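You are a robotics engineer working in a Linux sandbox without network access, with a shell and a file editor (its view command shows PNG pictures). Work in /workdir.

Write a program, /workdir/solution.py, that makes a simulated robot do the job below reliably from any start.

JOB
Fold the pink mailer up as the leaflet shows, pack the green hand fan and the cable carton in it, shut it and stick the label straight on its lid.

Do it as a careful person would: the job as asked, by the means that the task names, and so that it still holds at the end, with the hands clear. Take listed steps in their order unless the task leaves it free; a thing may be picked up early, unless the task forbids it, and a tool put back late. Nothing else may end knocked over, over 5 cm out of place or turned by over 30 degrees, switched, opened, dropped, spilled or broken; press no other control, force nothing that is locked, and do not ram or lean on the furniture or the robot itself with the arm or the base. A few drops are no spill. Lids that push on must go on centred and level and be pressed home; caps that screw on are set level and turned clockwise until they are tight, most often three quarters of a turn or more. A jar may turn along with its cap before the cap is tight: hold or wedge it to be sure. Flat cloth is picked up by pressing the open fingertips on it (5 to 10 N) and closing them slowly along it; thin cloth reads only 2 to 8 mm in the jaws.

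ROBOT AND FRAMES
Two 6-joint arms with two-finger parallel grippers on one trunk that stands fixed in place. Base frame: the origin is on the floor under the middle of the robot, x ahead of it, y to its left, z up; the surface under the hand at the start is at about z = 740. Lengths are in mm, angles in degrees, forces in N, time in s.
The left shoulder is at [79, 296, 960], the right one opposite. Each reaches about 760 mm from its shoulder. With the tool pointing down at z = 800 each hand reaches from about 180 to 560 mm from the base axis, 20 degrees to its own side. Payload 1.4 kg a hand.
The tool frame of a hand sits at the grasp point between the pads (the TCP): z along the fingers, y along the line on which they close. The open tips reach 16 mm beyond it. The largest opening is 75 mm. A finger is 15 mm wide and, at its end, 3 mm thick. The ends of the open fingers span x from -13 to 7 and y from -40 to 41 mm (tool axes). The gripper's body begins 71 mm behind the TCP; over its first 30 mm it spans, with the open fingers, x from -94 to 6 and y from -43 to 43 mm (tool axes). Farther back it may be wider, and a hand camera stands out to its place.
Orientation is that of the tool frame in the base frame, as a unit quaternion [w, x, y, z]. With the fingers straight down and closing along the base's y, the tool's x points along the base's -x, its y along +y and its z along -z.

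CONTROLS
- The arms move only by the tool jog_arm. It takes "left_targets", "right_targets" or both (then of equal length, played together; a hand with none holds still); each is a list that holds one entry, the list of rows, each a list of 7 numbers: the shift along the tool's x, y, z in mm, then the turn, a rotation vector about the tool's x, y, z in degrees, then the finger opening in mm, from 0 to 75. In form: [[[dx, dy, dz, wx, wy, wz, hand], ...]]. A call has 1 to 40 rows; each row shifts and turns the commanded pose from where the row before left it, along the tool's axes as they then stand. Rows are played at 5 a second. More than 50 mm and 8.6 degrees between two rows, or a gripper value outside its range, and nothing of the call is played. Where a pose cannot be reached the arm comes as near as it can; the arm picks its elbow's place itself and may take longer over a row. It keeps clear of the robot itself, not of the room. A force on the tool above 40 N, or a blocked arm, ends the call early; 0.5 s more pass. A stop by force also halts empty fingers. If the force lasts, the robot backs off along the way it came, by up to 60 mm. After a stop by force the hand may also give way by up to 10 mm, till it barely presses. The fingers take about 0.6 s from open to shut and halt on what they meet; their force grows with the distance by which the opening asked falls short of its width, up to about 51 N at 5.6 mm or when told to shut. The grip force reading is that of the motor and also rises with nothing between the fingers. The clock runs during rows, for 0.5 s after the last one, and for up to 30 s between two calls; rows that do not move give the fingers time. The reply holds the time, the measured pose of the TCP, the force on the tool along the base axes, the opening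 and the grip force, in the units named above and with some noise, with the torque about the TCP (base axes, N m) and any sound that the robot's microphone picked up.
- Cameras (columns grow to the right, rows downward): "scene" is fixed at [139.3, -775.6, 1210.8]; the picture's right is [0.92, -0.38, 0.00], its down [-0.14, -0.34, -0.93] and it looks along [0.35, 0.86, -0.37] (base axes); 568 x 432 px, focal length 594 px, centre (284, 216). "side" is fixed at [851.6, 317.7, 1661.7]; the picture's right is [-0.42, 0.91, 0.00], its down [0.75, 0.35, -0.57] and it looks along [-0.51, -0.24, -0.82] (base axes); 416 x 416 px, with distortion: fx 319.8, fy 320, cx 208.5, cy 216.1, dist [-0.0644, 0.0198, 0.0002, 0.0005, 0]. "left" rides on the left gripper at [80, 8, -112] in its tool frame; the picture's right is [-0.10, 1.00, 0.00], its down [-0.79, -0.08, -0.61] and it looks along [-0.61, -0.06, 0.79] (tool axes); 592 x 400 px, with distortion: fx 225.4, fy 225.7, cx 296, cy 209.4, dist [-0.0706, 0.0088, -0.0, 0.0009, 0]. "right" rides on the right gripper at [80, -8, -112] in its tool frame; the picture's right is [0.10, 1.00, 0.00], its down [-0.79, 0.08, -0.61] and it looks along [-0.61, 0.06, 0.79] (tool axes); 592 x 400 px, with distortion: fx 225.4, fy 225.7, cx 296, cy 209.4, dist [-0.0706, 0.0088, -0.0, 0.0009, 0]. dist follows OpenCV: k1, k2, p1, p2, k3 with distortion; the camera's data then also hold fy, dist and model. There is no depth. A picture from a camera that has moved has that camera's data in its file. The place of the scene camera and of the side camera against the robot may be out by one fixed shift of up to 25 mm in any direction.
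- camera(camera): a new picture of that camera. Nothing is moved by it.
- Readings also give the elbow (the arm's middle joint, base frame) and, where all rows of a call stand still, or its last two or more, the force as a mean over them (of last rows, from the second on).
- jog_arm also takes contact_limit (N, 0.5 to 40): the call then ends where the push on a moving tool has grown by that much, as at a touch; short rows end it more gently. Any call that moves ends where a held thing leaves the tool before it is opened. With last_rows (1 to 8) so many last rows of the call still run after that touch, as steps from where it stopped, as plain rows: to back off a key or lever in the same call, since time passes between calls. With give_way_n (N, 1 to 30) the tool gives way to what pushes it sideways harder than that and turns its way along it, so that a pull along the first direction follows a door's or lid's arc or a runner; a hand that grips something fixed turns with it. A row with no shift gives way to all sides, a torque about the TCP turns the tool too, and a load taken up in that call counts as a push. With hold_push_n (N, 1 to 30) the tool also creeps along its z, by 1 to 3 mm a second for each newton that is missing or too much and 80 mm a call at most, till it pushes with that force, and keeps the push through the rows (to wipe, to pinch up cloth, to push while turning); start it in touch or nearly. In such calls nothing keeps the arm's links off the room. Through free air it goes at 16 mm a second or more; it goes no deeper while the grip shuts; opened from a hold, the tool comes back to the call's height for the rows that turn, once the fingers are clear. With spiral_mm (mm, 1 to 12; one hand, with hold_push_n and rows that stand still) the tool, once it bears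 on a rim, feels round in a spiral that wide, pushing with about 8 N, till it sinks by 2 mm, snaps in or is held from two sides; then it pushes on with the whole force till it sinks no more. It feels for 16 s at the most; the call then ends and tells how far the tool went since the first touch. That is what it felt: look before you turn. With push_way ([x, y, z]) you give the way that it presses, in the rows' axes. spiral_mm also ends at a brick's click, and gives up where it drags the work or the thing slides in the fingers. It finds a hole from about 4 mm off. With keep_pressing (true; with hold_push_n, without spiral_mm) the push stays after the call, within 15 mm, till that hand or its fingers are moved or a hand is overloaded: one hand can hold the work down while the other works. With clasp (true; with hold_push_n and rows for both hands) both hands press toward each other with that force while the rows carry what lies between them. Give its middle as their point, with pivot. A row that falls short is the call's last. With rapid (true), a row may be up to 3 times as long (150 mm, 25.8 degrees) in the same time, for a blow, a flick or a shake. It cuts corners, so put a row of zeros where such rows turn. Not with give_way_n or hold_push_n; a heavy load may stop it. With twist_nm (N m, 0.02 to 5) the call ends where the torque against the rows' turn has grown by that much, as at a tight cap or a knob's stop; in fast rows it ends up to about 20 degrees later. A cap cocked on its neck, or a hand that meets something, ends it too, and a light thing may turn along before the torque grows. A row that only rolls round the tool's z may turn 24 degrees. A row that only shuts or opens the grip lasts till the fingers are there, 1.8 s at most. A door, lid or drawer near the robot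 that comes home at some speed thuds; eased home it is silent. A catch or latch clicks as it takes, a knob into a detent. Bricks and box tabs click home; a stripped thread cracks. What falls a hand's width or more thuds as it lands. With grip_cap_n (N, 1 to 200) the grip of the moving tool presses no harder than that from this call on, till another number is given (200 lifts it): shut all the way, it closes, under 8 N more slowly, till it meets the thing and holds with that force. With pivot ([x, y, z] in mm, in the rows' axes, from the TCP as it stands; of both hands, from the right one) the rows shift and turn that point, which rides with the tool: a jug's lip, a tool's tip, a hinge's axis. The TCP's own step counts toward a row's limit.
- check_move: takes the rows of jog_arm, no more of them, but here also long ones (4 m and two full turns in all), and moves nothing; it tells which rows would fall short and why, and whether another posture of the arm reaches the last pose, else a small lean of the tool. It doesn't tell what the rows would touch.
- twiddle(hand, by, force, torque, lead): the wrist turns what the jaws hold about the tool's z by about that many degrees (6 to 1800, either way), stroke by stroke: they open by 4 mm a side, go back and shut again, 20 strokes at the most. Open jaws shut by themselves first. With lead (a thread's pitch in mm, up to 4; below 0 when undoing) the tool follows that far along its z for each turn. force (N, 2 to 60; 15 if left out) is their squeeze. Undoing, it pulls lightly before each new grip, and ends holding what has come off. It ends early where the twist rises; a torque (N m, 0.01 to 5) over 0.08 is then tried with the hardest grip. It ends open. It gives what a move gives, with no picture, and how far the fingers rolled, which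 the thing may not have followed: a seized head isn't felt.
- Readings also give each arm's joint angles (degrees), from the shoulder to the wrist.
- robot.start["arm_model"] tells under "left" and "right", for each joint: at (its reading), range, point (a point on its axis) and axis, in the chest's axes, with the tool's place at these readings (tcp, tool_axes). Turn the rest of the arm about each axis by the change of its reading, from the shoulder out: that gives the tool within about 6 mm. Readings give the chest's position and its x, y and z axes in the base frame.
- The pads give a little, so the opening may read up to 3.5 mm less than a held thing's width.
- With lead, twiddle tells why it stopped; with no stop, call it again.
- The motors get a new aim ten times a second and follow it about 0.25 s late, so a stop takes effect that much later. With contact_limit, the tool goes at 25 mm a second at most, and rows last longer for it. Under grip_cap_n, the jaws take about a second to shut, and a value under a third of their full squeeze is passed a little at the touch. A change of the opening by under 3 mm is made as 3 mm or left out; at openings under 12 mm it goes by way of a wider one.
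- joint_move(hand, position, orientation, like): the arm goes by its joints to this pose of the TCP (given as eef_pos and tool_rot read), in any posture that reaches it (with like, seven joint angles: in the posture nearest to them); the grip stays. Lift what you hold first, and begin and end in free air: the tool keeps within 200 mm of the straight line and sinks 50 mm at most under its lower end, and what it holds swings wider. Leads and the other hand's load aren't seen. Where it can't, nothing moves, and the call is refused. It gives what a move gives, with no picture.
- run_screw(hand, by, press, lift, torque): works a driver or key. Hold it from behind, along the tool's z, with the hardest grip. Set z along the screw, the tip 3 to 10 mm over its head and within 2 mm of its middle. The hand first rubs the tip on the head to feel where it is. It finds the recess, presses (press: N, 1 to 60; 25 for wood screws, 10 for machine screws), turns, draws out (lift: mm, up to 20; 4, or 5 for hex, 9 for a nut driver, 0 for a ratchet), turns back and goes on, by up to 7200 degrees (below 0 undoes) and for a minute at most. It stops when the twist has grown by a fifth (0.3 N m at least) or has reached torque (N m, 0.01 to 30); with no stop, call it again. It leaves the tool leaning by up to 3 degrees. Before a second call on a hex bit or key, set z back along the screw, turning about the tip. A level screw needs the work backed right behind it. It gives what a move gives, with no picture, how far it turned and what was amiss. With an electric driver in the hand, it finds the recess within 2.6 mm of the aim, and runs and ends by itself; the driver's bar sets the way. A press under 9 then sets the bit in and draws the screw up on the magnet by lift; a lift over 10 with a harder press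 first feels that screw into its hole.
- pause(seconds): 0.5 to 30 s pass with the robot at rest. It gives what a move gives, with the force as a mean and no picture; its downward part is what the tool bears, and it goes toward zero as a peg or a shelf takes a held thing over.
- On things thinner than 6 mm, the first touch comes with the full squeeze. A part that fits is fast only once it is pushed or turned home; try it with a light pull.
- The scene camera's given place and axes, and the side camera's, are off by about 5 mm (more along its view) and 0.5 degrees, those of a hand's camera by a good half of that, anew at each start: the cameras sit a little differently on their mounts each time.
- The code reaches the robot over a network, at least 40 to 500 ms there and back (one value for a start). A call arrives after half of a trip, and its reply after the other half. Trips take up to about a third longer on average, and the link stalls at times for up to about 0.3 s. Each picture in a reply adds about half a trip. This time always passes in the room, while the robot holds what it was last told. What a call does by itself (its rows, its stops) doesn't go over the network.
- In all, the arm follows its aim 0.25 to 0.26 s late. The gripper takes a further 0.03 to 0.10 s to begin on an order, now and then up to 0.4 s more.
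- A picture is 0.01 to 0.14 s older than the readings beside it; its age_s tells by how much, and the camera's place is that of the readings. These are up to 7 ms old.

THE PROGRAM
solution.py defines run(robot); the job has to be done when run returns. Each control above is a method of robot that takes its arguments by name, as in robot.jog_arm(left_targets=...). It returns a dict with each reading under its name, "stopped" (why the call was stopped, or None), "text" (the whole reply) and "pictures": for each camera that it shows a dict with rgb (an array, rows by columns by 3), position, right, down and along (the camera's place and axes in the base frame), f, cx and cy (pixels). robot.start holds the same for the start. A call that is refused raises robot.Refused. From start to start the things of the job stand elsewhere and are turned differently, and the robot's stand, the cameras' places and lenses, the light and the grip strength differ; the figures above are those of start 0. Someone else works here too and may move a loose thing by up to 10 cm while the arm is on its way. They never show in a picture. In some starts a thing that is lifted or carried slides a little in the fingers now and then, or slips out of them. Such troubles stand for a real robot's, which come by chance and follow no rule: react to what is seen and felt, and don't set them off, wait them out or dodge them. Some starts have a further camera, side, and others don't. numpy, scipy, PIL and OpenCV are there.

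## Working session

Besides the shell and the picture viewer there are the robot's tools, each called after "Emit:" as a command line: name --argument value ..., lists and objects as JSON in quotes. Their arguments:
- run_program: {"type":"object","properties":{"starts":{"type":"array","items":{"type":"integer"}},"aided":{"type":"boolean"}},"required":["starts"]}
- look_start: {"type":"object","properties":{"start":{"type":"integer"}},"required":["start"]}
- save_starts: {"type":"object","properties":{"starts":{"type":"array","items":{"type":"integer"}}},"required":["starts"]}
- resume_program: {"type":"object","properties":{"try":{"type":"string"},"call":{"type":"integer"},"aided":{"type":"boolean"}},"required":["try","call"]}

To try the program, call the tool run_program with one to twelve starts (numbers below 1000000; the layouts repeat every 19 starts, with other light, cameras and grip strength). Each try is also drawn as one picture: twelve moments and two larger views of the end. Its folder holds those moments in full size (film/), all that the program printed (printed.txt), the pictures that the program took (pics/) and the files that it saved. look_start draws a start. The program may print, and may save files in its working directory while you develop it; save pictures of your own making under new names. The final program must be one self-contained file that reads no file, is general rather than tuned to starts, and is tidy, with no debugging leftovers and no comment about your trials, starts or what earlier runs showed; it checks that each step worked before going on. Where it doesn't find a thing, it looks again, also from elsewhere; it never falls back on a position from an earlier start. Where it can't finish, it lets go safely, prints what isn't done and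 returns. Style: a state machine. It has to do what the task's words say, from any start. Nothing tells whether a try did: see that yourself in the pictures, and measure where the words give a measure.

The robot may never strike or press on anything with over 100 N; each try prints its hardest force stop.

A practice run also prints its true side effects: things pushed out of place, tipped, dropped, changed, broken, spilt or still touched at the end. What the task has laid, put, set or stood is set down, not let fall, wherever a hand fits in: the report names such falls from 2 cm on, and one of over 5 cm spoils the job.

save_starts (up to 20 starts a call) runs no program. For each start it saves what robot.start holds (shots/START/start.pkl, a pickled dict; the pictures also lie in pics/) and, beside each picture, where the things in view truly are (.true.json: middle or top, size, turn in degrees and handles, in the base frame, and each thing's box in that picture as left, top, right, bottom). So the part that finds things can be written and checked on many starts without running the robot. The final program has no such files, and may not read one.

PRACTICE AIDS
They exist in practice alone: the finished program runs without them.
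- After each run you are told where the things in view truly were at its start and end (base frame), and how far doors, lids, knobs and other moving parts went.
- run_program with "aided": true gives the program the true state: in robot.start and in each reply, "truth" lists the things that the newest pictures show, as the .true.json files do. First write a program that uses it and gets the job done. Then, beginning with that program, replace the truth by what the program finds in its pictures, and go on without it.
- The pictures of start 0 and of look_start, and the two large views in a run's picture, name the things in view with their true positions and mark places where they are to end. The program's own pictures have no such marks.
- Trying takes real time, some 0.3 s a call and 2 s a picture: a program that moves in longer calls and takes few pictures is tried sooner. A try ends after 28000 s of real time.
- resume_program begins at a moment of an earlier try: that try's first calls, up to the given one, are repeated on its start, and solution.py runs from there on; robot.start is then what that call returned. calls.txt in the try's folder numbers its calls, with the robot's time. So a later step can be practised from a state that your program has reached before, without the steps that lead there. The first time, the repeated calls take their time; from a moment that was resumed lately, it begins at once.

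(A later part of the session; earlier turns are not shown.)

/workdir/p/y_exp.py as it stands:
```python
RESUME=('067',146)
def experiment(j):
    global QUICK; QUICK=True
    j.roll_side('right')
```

Emit:
resume_program --try "runs/067_start2" --call 146 --aided true

```text
start 2: the program ran to its end; ended at 364 s after 9 calls; force stops 0; side effects: mb right side is still touched; mb right inner is still touched; mb left side is still touched; picture: runs/071_start2/film.png
truly, at the start (base frame, mm): pink mailer middle [318.0, -10.0, 741.0], turned -92.0 degrees; green hand fan middle [248.0, 391.0, 761.0], turned -166.0 degrees; pink mailer inside top [322.0, -10.0, 743.0], turned -92.0 degrees; cable carton middle [532.0, 304.0, 749.0], turned -173.0 degrees; label middle [503.0, -377.0, 815.0], turned -97.0 degrees; pink mailer left inner wall middle [325.0, 222.0, 741.0], turned to 0.0 degrees (shut 90.0, open 0.0); pink mailer left wall top middle [324.0, 182.0, 741.0], turned to 0.0 degrees (shut 90.0, open 0.0); pink mailer left outer wall middle [322.0, 141.0, 741.0], turned to 0.0 degrees (shut 90.0, open 0.0); pink mailer left back ear middle [420.0, 125.0, 741.0], turned to 0.0 degrees (shut 90.0, open 0.0); pink mailer right front ear middle [216.0, -144.0, 741.0], turned to -0.0 degrees (shut 90.0, open 0.0); pink mailer right outer wall middle [313.0, -160.0, 741.0], turned to -0.0 degrees (shut 90.0, open 0.0); pink mailer left front ear middle [224.0, 131.0, 741.0], turned to -0.0 degrees (shut 90.0, open 0.0); pink mailer front wall middle [219.0, -7.0, 741.0], turned to 0.0 degrees (shut 90.0, open 0.0); pink mailer right wall top middle [312.0, -201.0, 741.0], turned to 0.0 degrees (shut 90.0, open 0.0); pink mailer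 right back ear middle [412.0, -150.0, 741.0], turned to 0.0 degrees (shut 90.0, open 0.0); pink mailer right inner wall middle [311.0, -242.0, 741.0], turned to 0.0 degrees (shut 90.0, open 0.0)
truly, at the end (base frame, mm): pink mailer middle [375.0, 16.0, 742.0], turned -91.0 degrees; green hand fan middle [248.0, 391.0, 761.0], turned -166.0 degrees; cable carton middle [532.0, 304.0, 749.0], turned -173.0 degrees; label middle [503.0, -377.0, 815.0], turned -97.0 degrees; pink mailer right inner wall middle [373.0, -91.0, 782.0], turned to 111.1 degrees (shut 90.0, open 0.0); pink mailer right outer wall middle [373.0, -97.0, 779.0], turned to 90.0 degrees (shut 90.0, open 0.0); pink mailer right front ear middle [336.0, -93.0, 780.0], turned to 89.6 degrees (shut 90.0, open 0.0); pink mailer left outer wall middle [377.0, 167.0, 742.0], turned to 0.0 degrees (shut 90.0, open 0.0); pink mailer left wall top middle [378.0, 208.0, 742.0], turned to 0.6 degrees (shut 90.0, open 0.0); pink mailer right wall top middle [373.0, -94.0, 818.0], turned to 68.9 degrees (shut 90.0, open 0.0); pink mailer right back ear middle [411.0, -94.0, 780.0], turned to 89.6 degrees (shut 90.0, open 0.0); pink mailer left front ear middle [308.0, 155.0, 777.0], turned to -7.2 degrees (shut 90.0, open 0.0); pink mailer left inner wall middle [378.0, 249.0, 742.0], turned to 0.0 degrees (shut 90.0, open 0.0); pink mailer left back ear middle [450.0, 152.0, 777.0], turned to -16.5 degrees (shut 90.0, open 0.0); pink mailer front wall middle [309.0, 17.0, 779.0], turned to 83.7 degrees (shut 90.0, open 0.0); pink mailer right lid wing middle [447.0, -115.0, 876.0], turned to 0.1 degrees (shut 90.0, open 0.0)
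truly, parts that move: pink mailer left inner wall turns from 90 (shut) to 0 (open) degrees: 0 at the start, 0 to 0 on the way, 0 at the end; pink mailer left wall top turns from 90 (shut) to 0 (open) degrees: 0 at the start, 0 to 0.6 on the way, 0.6 at the end; pink mailer left outer wall turns from 90 (shut) to 0 (open) degrees: 0 at the start, 0 to 0 on the way, 0 at the end; pink mailer left back ear turns from 90 (shut) to 0 (open) degrees: 0 at the start, -16.5 to 0 on the way, -16.5 at the end; pink mailer right front ear turns from 90 (shut) to 0 (open) degrees: -0 at the start, -0 to 90 on the way, 89.6 at the end; pink mailer right outer wall turns from 90 (shut) to 0 (open) degrees: -0 at the start, -0 to 90.3 on the way, 90 at the end; pink mailer left front ear turns from 90 (shut) to 0 (open) degrees: -0 at the start, -7.3 to -0 on the way, -7.2 at the end; pink mailer front wall turns from 90 (shut) to 0 (open) degrees: 0 at the start, 0 to 85.7 on the way, 83.7 at the end
#150 pushed r[ -8 -80 113] e[ 0 -4 -1] F[-1 -3  0] w0 front=86? back=87? Rfe=90 Rbe=90 Rwin=0 Rout=90 Rtop=30 Rinn=16 box[375, 16, 742, -1, 0]
#153 level r[ -7 -89  74] e[6 3 7] F[-1 -3  2] w75 front=83 back=87? Rfe=90 Rbe=90 Rwin=0 Rout=90 Rtop=66 Rinn=30 box[375, 16, 742, -1, 0]
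  NOTE 155 ['stopped in row 6 (right hand): the held thing left the tool; the commanded pose is now the measured one']
TROUBLE 155 the move was stopped: stopped in row 6 (right hand): the held thing left the tool; the commanded pose is now the measured one ['experiment', 'roll_side', 'do', 'follow', 'play']
== end @155 t=364 front=84 back=84? Lfe=-7 Lbe=-16 Lwin=22? Rfe=90 Rbe=90 Rout=90 Rtop=69 Rinn=111 box[375, 16, 742, -1, 0]
```

```bash
cd /workdir; wc -l p/*.py t/*.py; cat b.sh
```

```text
  215 p/a_geo.py
   71 p/b_mailer.py
  232 p/c_track.py
  125 p/d_plan.py
   85 p/e_arms.py
  130 p/f_ways.py
  260 p/j_job.py
   95 p/x_dev.py
    4 p/y_exp.py
    5 t/crop.py
   56 t/dry.py
   23 t/lg.py
   17 t/o1.py
    8 t/o2.py
   10 t/o3.py
   11 t/o4.py
    5 t/o5.py
    8 t/o6.py
   12 t/o7.py
    4 t/o8.py
   13 t/o9.py
  162 t/tool.py
 1551 total
# usage: sh b.sh [nodry] < experiment.py   (defines RESUME and experiment(j))
cd /workdir; cat > p/y_exp.py; cat p/[a-y]_*.py > solution.py; [ "$1" = nodry ] || python3 t/dry.py 2>&1 | tail -14
```

```bash
cd /workdir; cat p/a_geo.py p/b_mailer.py p/e_arms.py
```

```text
"""Fold a roll-end mailer, pack a fan and a carton in it, shut it and label it.

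Lengths are in mm, angles in degrees, forces in N. Poses are 4 x 4 matrices. The mailer's frame
lies under the middle of its base, with X toward the lid, Y to the left and Z up.
"""
from typing import NamedTuple

import cv2
import numpy as np
from scipy.ndimage import map_coordinates
from scipy.sparse.csgraph import dijkstra
from scipy.spatial.transform import Rotation

HANDS = ('left', 'right')
SIDE = {'left': 1, 'right': -1}
OTHER = {'left': 'right', 'right': 'left'}
TABLE = 740.
EYE = np.eye(4)


class Trouble(Exception):
    """A step did not go as it should."""


# ---------------------------------------------------------------- geometry

def sind(a):
    return np.sin(np.radians(a))


def cosd(a):
    return np.cos(np.radians(a))


def norm(v):
    return np.linalg.norm(v, axis=-1)


def unit(v):
    v = np.asarray(v, float)
    return v / (norm(v)[..., None] + 1e-12)


def wrap(a, period=360):
    return (a + period / 2) % period - period / 2


def rot(axis, deg):
    """Turn about 'x', 'y' or 'z'; an array of angles gives a stack of matrices."""
    k = 'xyz'.index(axis)
    i, j = (k + 1) % 3, (k + 2) % 3
    R = np.zeros(np.shape(deg) + (3, 3))
    R[..., k, k] = 1
    R[..., i, i] = R[..., j, j] = cosd(deg)
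    R[..., j, i] = sind(deg)
    R[..., i, j] = -R[..., j, i]
    return R


def from_rotvec(v):
    return cv2.Rodrigues(np.radians(np.asarray(v, float)))[0]


def to_rotvec(R):
    return np.degrees(Rotation.from_matrix(R).as_rotvec())


def pose(R=np.eye(3), p=(0, 0, 0)):
    T = np.eye(4)
    T[:3, :3], T[:3, 3] = R, p
    return T


def shift(x=0., y=0., z=0.):
    return pose(p=(x, y, z))


def on_table(x, y, yaw, z=0.):
    return pose(rot('z', yaw), (x, y, TABLE + z))


def yaw_of(T):
    return np.degrees(np.arctan2(T[1, 0], T[0, 0]))


def inv(T):
    return pose(T[:3, :3].T, -T[:3, :3].T @ T[:3, 3])


def apply(T, points):
    return np.asarray(points, float) @ T[:3, :3].T + T[:3, 3]


def blend(A, B, t):
    R = A[:3, :3] @ from_rotvec(t * to_rotvec(A[:3, :3].T @ B[:3, :3]))
    return pose(R, A[:3, 3] + t * (B[:3, 3] - A[:3, 3]))


def inside(outline, points):
    """Which 2D points lie in the polygon."""
    a, b = outline[None], np.roll(outline, -1, 0)[None]
    x, y = points[:, :1], points[:, 1:2]
    slope = (b[..., 0] - a[..., 0]) / (b[..., 1] - a[..., 1] + 1e-9)
    crossed = ((a[..., 1] > y) != (b[..., 1] > y)) & (x < a[..., 0] + (y - a[..., 1]) * slope)
    return crossed.sum(1) % 2 == 1


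# ---------------------------------------------------------------- the arms' kinematics

JOINT_RANGE = np.array([[-148, 173], [-88, 118], [22, 175], [-88, 88], [2, 178], [-118, 118]], float)
JOINT_STIFFNESS = np.array([80, 80, 80, 10, 10, 10.])  # N m per radian
LINKS = np.array([[0, 0, 0], [20.1, 0, 0], [0, 0, 264], [-60, 0, 244.9], [0, 0, 74.4], [0, 0, 0]])
WRIST_TO_TCP = np.array([44.1, 0, 165.8])
TIP = np.array([0, 0, 16.])
DOWN = np.diag([-1., 1, -1])


def shoulder(hand):
    return np.array([60, 300 * SIDE[hand], 960.])


def chain(hand, q):
    """Origin, axis and orientation of each of the six joints; q may be a stack of postures."""
    s = -SIDE[hand]
    R, p, joints = np.eye(3), shoulder(hand), []
    for j, (axis, sign, zero) in enumerate(zip('zyyyxz', (s, 1, 1, 1, s, s), (0, 0, 0, 0, 90, 0))):
        p = p + R @ LINKS[j]
        R = R @ rot(axis, sign * (q[..., j] - zero))
        joints.append((p, sign * R[..., 'xyz'.index(axis)], R))
    return joints


def fk(hand, q):
    p, _, R = chain(hand, q)[-1]
    return pose(R, p + R @ WRIST_TO_TCP)


def ik(hand, T):
    """Joint angles for a tool pose; one that is too far away gives an elbow angle out of range."""
    s = -SIDE[hand]
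    wrist = T[:3, 3] - T[:3, :3] @ WRIST_TO_TCP - shoulder(hand)
    azimuth = np.degrees(np.arctan2(wrist[1], wrist[0]))
    M = rot('z', -azimuth) @ T[:3, :3]
    pitch = np.arctan2(M[0, 2], M[2, 2]) % (2 * np.pi)
    yaw = np.degrees(np.arcsin(np.clip(-M[1, 2], -1, 1)))
    roll = np.degrees(np.arctan2(M[1, 0], M[1, 1]))
    r = np.hypot(*wrist[:2]) - LINKS[1, 0] - LINKS[4, 2] * np.sin(pitch)
    z = wrist[2] - LINKS[4, 2] * np.cos(pitch)
    upper, fore = norm(LINKS[2]), norm(LINKS[3])
    c = (r * r + z * z - upper ** 2 - fore ** 2) / (2 * upper * fore)
    bend = np.arccos(np.clip(c, -1, 1))
    q1 = np.degrees(np.arctan2(r, z) - np.arctan2(fore * np.sin(bend), upper + fore * np.cos(bend)))
    q2 = np.degrees(bend + np.arctan2(-LINKS[3, 0], LINKS[3, 2])) - 500 * max(c - 1, 0)
    return np.array([s * azimuth, q1, q2, np.degrees(pitch) - q1 - q2, 90 + s * yaw, s * roll])


def joint_margin(q):
    return np.minimum(q - JOINT_RANGE[:, 0], JOINT_RANGE[:, 1] - q).min(-1)


def read_pose(reply, hand):
    R = Rotation.from_quat(np.roll(reply[hand + '_tool_rot'], -1)).as_matrix()
    return pose(R, reply[hand + '_eef_pos'])


def gravity_torque(hand, q):
    """Torque of the arm's own weight about each joint, in N m."""
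    joints = chain(hand, q)
    masses = np.array([0, 1.2, 1., .45, .35, .9])
    offsets = [[0, 0, 0], [0, 0, 130], [-50, 0, 120], [0, 0, 55], [0, 0, 5], [5, 0, 70]]
    centres = np.array([p + R @ o for (p, _, R), o in zip(joints, offsets)])
    torque = np.zeros(6)
    for j in range(1, 5):
        origin, axis, _ = joints[j]
        arm = masses[j:] @ (centres[j:] - origin)
        torque[j] = 9.81e-3 * (arm[0] * axis[1] - arm[1] * axis[0])
    return torque


def lean(tail, deg, camera):
    """Tool that leans by deg with its tail toward one azimuth; upright, its camera is toward the other."""
    return rot('z', tail) @ rot('y', deg) @ rot('z', camera - 180 - tail) @ DOWN


class Way(NamedTuple):
    """A tool pose and finger opening, perhaps with a force to exert at a point."""
    pose: np.ndarray
    grip: float = 0.
    point: np.ndarray = np.zeros(3)
    force: np.ndarray = np.zeros(3)

    def moved(self, T):
        return Way(T @ self.pose, self.grip, apply(T, self.point), T[:3, :3] @ self.force)

    def backed(self, mm):
        return Way(self.pose @ shift(z=-mm), self.grip)

    def gripping(self, grip):
        return self._replace(grip=grip)

    def mirrored(self):
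        M = np.diag([1., -1, 1, 1])
        return Way(M @ self.pose @ M, self.grip, self.point * [1, -1, 1], self.force * [1, -1, 1])


def way(point, R, grip=0., at=TIP, force=(0, 0, 0)):
    """The way that puts the tool's own point `at` on the given point."""
    point = np.array(point, float)
    return Way(pose(R, point - R @ np.array(at, float)), grip, point, np.array(force, float))


def pad(grip, finger):
    """End of the pad of the finger on the tool's +y (1) or -y (-1) side."""
    return np.array([0, finger * grip / 2, TIP[2]])


# ---------------------------------------------------------------- the mailer

CARD = 3.


class Panel(NamedTuple):
    """A flat part of the blank; a positive angle folds it up about its hinge."""
    parent: str
    hinge: np.ndarray
    axis: np.ndarray
    outline: np.ndarray
    folds: tuple


def make_panels():
    panels = {}

    def add(name, parent, hinge, axis, outline, folds):
        panels[name] = Panel(parent, np.array([*hinge, CARD / 2]), np.array([*axis, 0.]),
                             np.array(outline, float), folds)

    def both(half):
        return half + [(x, -y) for x, y in half[::-1]]

    add('base', '', (0, 0), (0, 1), both([(-61.5, 113.3), (61.5, 113.3)]), (0, 1, 2, 3))
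    add('front', 'base', (-61.5, 0), (0, 1),
        both([(-126, 4), (-130, 9), (-136.5, 10.7), (-136.5, 110), (-61.5, 110)]), (3, 4, 5))
    add('back', 'base', (61.5, 0), (0, -1), both([(61.5, 110), (136.5, 110)]), (0, 1, 2, 3))
    add('lid', 'back', (136.5, 0), (0, -1), both([(136.5, 102), (256.5, 102)]), (0, 1, 2, 3))
    add('tuck', 'lid', (256.5, 0), (0, -1),
        both([(256.5, 97.6), (305, 97.6), (314, 95.8), (320, 91.5), (324, 85.5), (325.8, 77)]), (11,))
    ear = [(64.3, 110), (64.3, 164), (67, 167), (118.5, 167), (132, 143), (134.5, 110)]
    wing = [(139, 102), (139.5, 112), (143, 122), (154.6, 139.3), (174.3, 156.7), (191, 168),
            (228.5, 168), (250, 102)]
    outer = [(-63.2, 113.3), (-63.2, 188.3), (63.2, 188.3), (63.2, 113.3)]
    top = [(-59.3, 188.3), (-59.3, 195.3), (59.3, 195.3), (59.3, 188.3)]
    inner = [(-59.2, 195.3), (-56.4, 267), (-44, 267), (-42, 270), (-22, 270), (-20, 267),
             (20, 267), (22, 270), (42, 270), (44, 267), (56.4, 267), (59.2, 195.3)]
    for hand, s in SIDE.items():
        for name, parent, outline, folds in (
                ('front ear', 'front', [(-x, y) for x, y in ear], (5,)),
                ('back ear', 'back', ear, (5,)),
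                ('wing', 'lid', wing, (7,)),
                ('outer', 'base', outer, (1, 3)),
                ('top', f'{hand} outer', top, (1, 3)),
                ('inner', f'{hand} top', inner, (11,))):
            add(f'{hand} {name}', parent, (0, s * outline[0][1]), (s, 0),
                [(x, s * y) for x, y in outline], folds)
    return panels


PANELS = make_panels()
HINGES = list(PANELS)[1:]
FLAT = dict.fromkeys(HINGES, 0.)


def panel_poses(base, angles):
    """Pose of every panel's flat coordinates."""
    poses = {'base': base}
    for name in HINGES:
        panel = PANELS[name]
        R = from_rotvec(panel.axis * angles[name])
        poses[name] = poses[panel.parent] @ pose(R, panel.hinge - R @ panel.hinge)
    return poses


def lineage(name):
    """The hinges between a panel and the base."""
    return [] if name == 'base' else [name] + lineage(PANELS[name].parent)


# ---------------------------------------------------------------- motion

class Arms:
    """Moves the hands through true poses, by way of the tracker's model of the arms' errors."""

    def __init__(self, robot, tracker):
        self.robot, self.tracker = robot, tracker
        self.reply = robot.start
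        self.aim = {h: read_pose(self.reply, h) for h in HANDS}
        self.grip = {h: float(np.clip(self.reply[h + '_width'], 0, 75)) for h in HANDS}
        self.load = dict.fromkeys(HANDS, NO_LOAD)

    def reading(self, hand):
        return read_pose(self.reply, hand)

    def where(self, hand):
        return self.tracker.true_pose(hand, self.reading(hand))

    def width(self, hand):
        return self.reply[hand + '_width']

    def balls(self, hand):
        return arm_balls(hand, ik(hand, self.where(hand)), self.grip[hand], self.load[hand])

    def aim_for(self, hand, w):
        """The command that gives the way's pose, led beyond it so that the soft joints exert its force."""
        T = self.tracker.command(hand, w.pose)
        if not w.force.any():
            return T
        q = ik(hand, T)
        point = apply(T @ inv(w.pose), w.point)
        torque = np.array([axis @ np.cross(point - origin, w.force) for origin, axis, _ in chain(hand, q)])
        return fk(hand, q + np.degrees(torque / 1000 / JOINT_STIFFNESS))

    def follow(self, ways, step=15., turn=5., **options):
        """Straight moves through the ways of one hand or both, by at most so much a row."""
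        aims = {h: [(self.aim[h], 0)] + [(self.aim_for(h, w), w.grip) for w in ways[h]] for h in ways}
        rows = {h: [] for h in ways}
        for legs in zip(*[zip(a, a[1:]) for a in aims.values()]):
            moves = [inv(A) @ B for (A, _), (B, _) in legs]
            n = int(max(max(norm(D[:3, 3]) / step, norm(to_rotvec(D[:3, :3])) / turn) for D in moves)) + 1
            for hand, ((A, _), (B, grip)) in zip(ways, legs):
                rows[hand] += [(blend(A, B, (i + 1) / n), grip) for i in range(n)]
        self.play(rows, **options)

    def travel(self, hand, w, blocks, step=40.):
        """Go to a way on a path that keeps clear of the blocks and of the other arm."""
        other = self.balls(OTHER[hand])
        widest = max(w.grip, self.grip[hand])

        def gaps(Q):
            return clearances(*arm_balls(hand, Q, widest, self.load[hand]), blocks, other)

        start, goal = ik(hand, self.tracker.true_pose(hand, self.aim[hand])), ik(hand, w.pose)
        if joint_margin(goal) < 0:
            raise Trouble(f'the {hand} arm cannot reach that far')
        path = [ik(hand, self.tracker.command(hand, fk(hand, q))) for q in find_path(hand, start, goal, gaps)]
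        rows = []
        for a, b in zip(path, path[1:]):
            fine = [fk(hand, q) for q in np.linspace(a, b, 11)]
            moves = [inv(A) @ B for A, B in zip(fine, fine[1:])]
            n = int(10 * max(max(norm(D[:3, 3]) / step, norm(to_rotvec(D[:3, :3])) * 5 / step) for D in moves)) + 1
            rows += [(fk(hand, q), w.grip) for q in [*np.linspace(a, b, n + 1)[1:], b]]
        self.play({hand: rows})

    def play(self, rows, **options):
        """Send (aim, opening) rows; raises Trouble if the robot ends them early."""
        for hand in rows:
            if min(joint_margin(ik(hand, T)) for T, _ in rows[hand]) < -2:
                raise Trouble(f'the {hand} arm cannot make that move')
        for i in range(0, max(map(len, rows.values())), 40):
            targets = {}
            for hand in rows:
                steps = []
                for T, grip in rows[hand][i:i + 40]:
                    D = inv(self.aim[hand]) @ T
                    steps.append([*map(float, D[:3, 3]), *map(float, to_rotvec(D[:3, :3])), float(grip)])
                    self.aim[hand], self.grip[hand] = T, grip
                targets[hand + '_targets'] = [steps]
            self.reply = self.robot.jog_arm(**targets, **options)
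            if self.reply['stopped'] or 'out of reach' in self.reply['text']:
                self.aim = {h: self.reading(h) for h in HANDS}
                raise Trouble(f"the move was stopped: {self.reply['stopped'] or 'out of reach'}")
```

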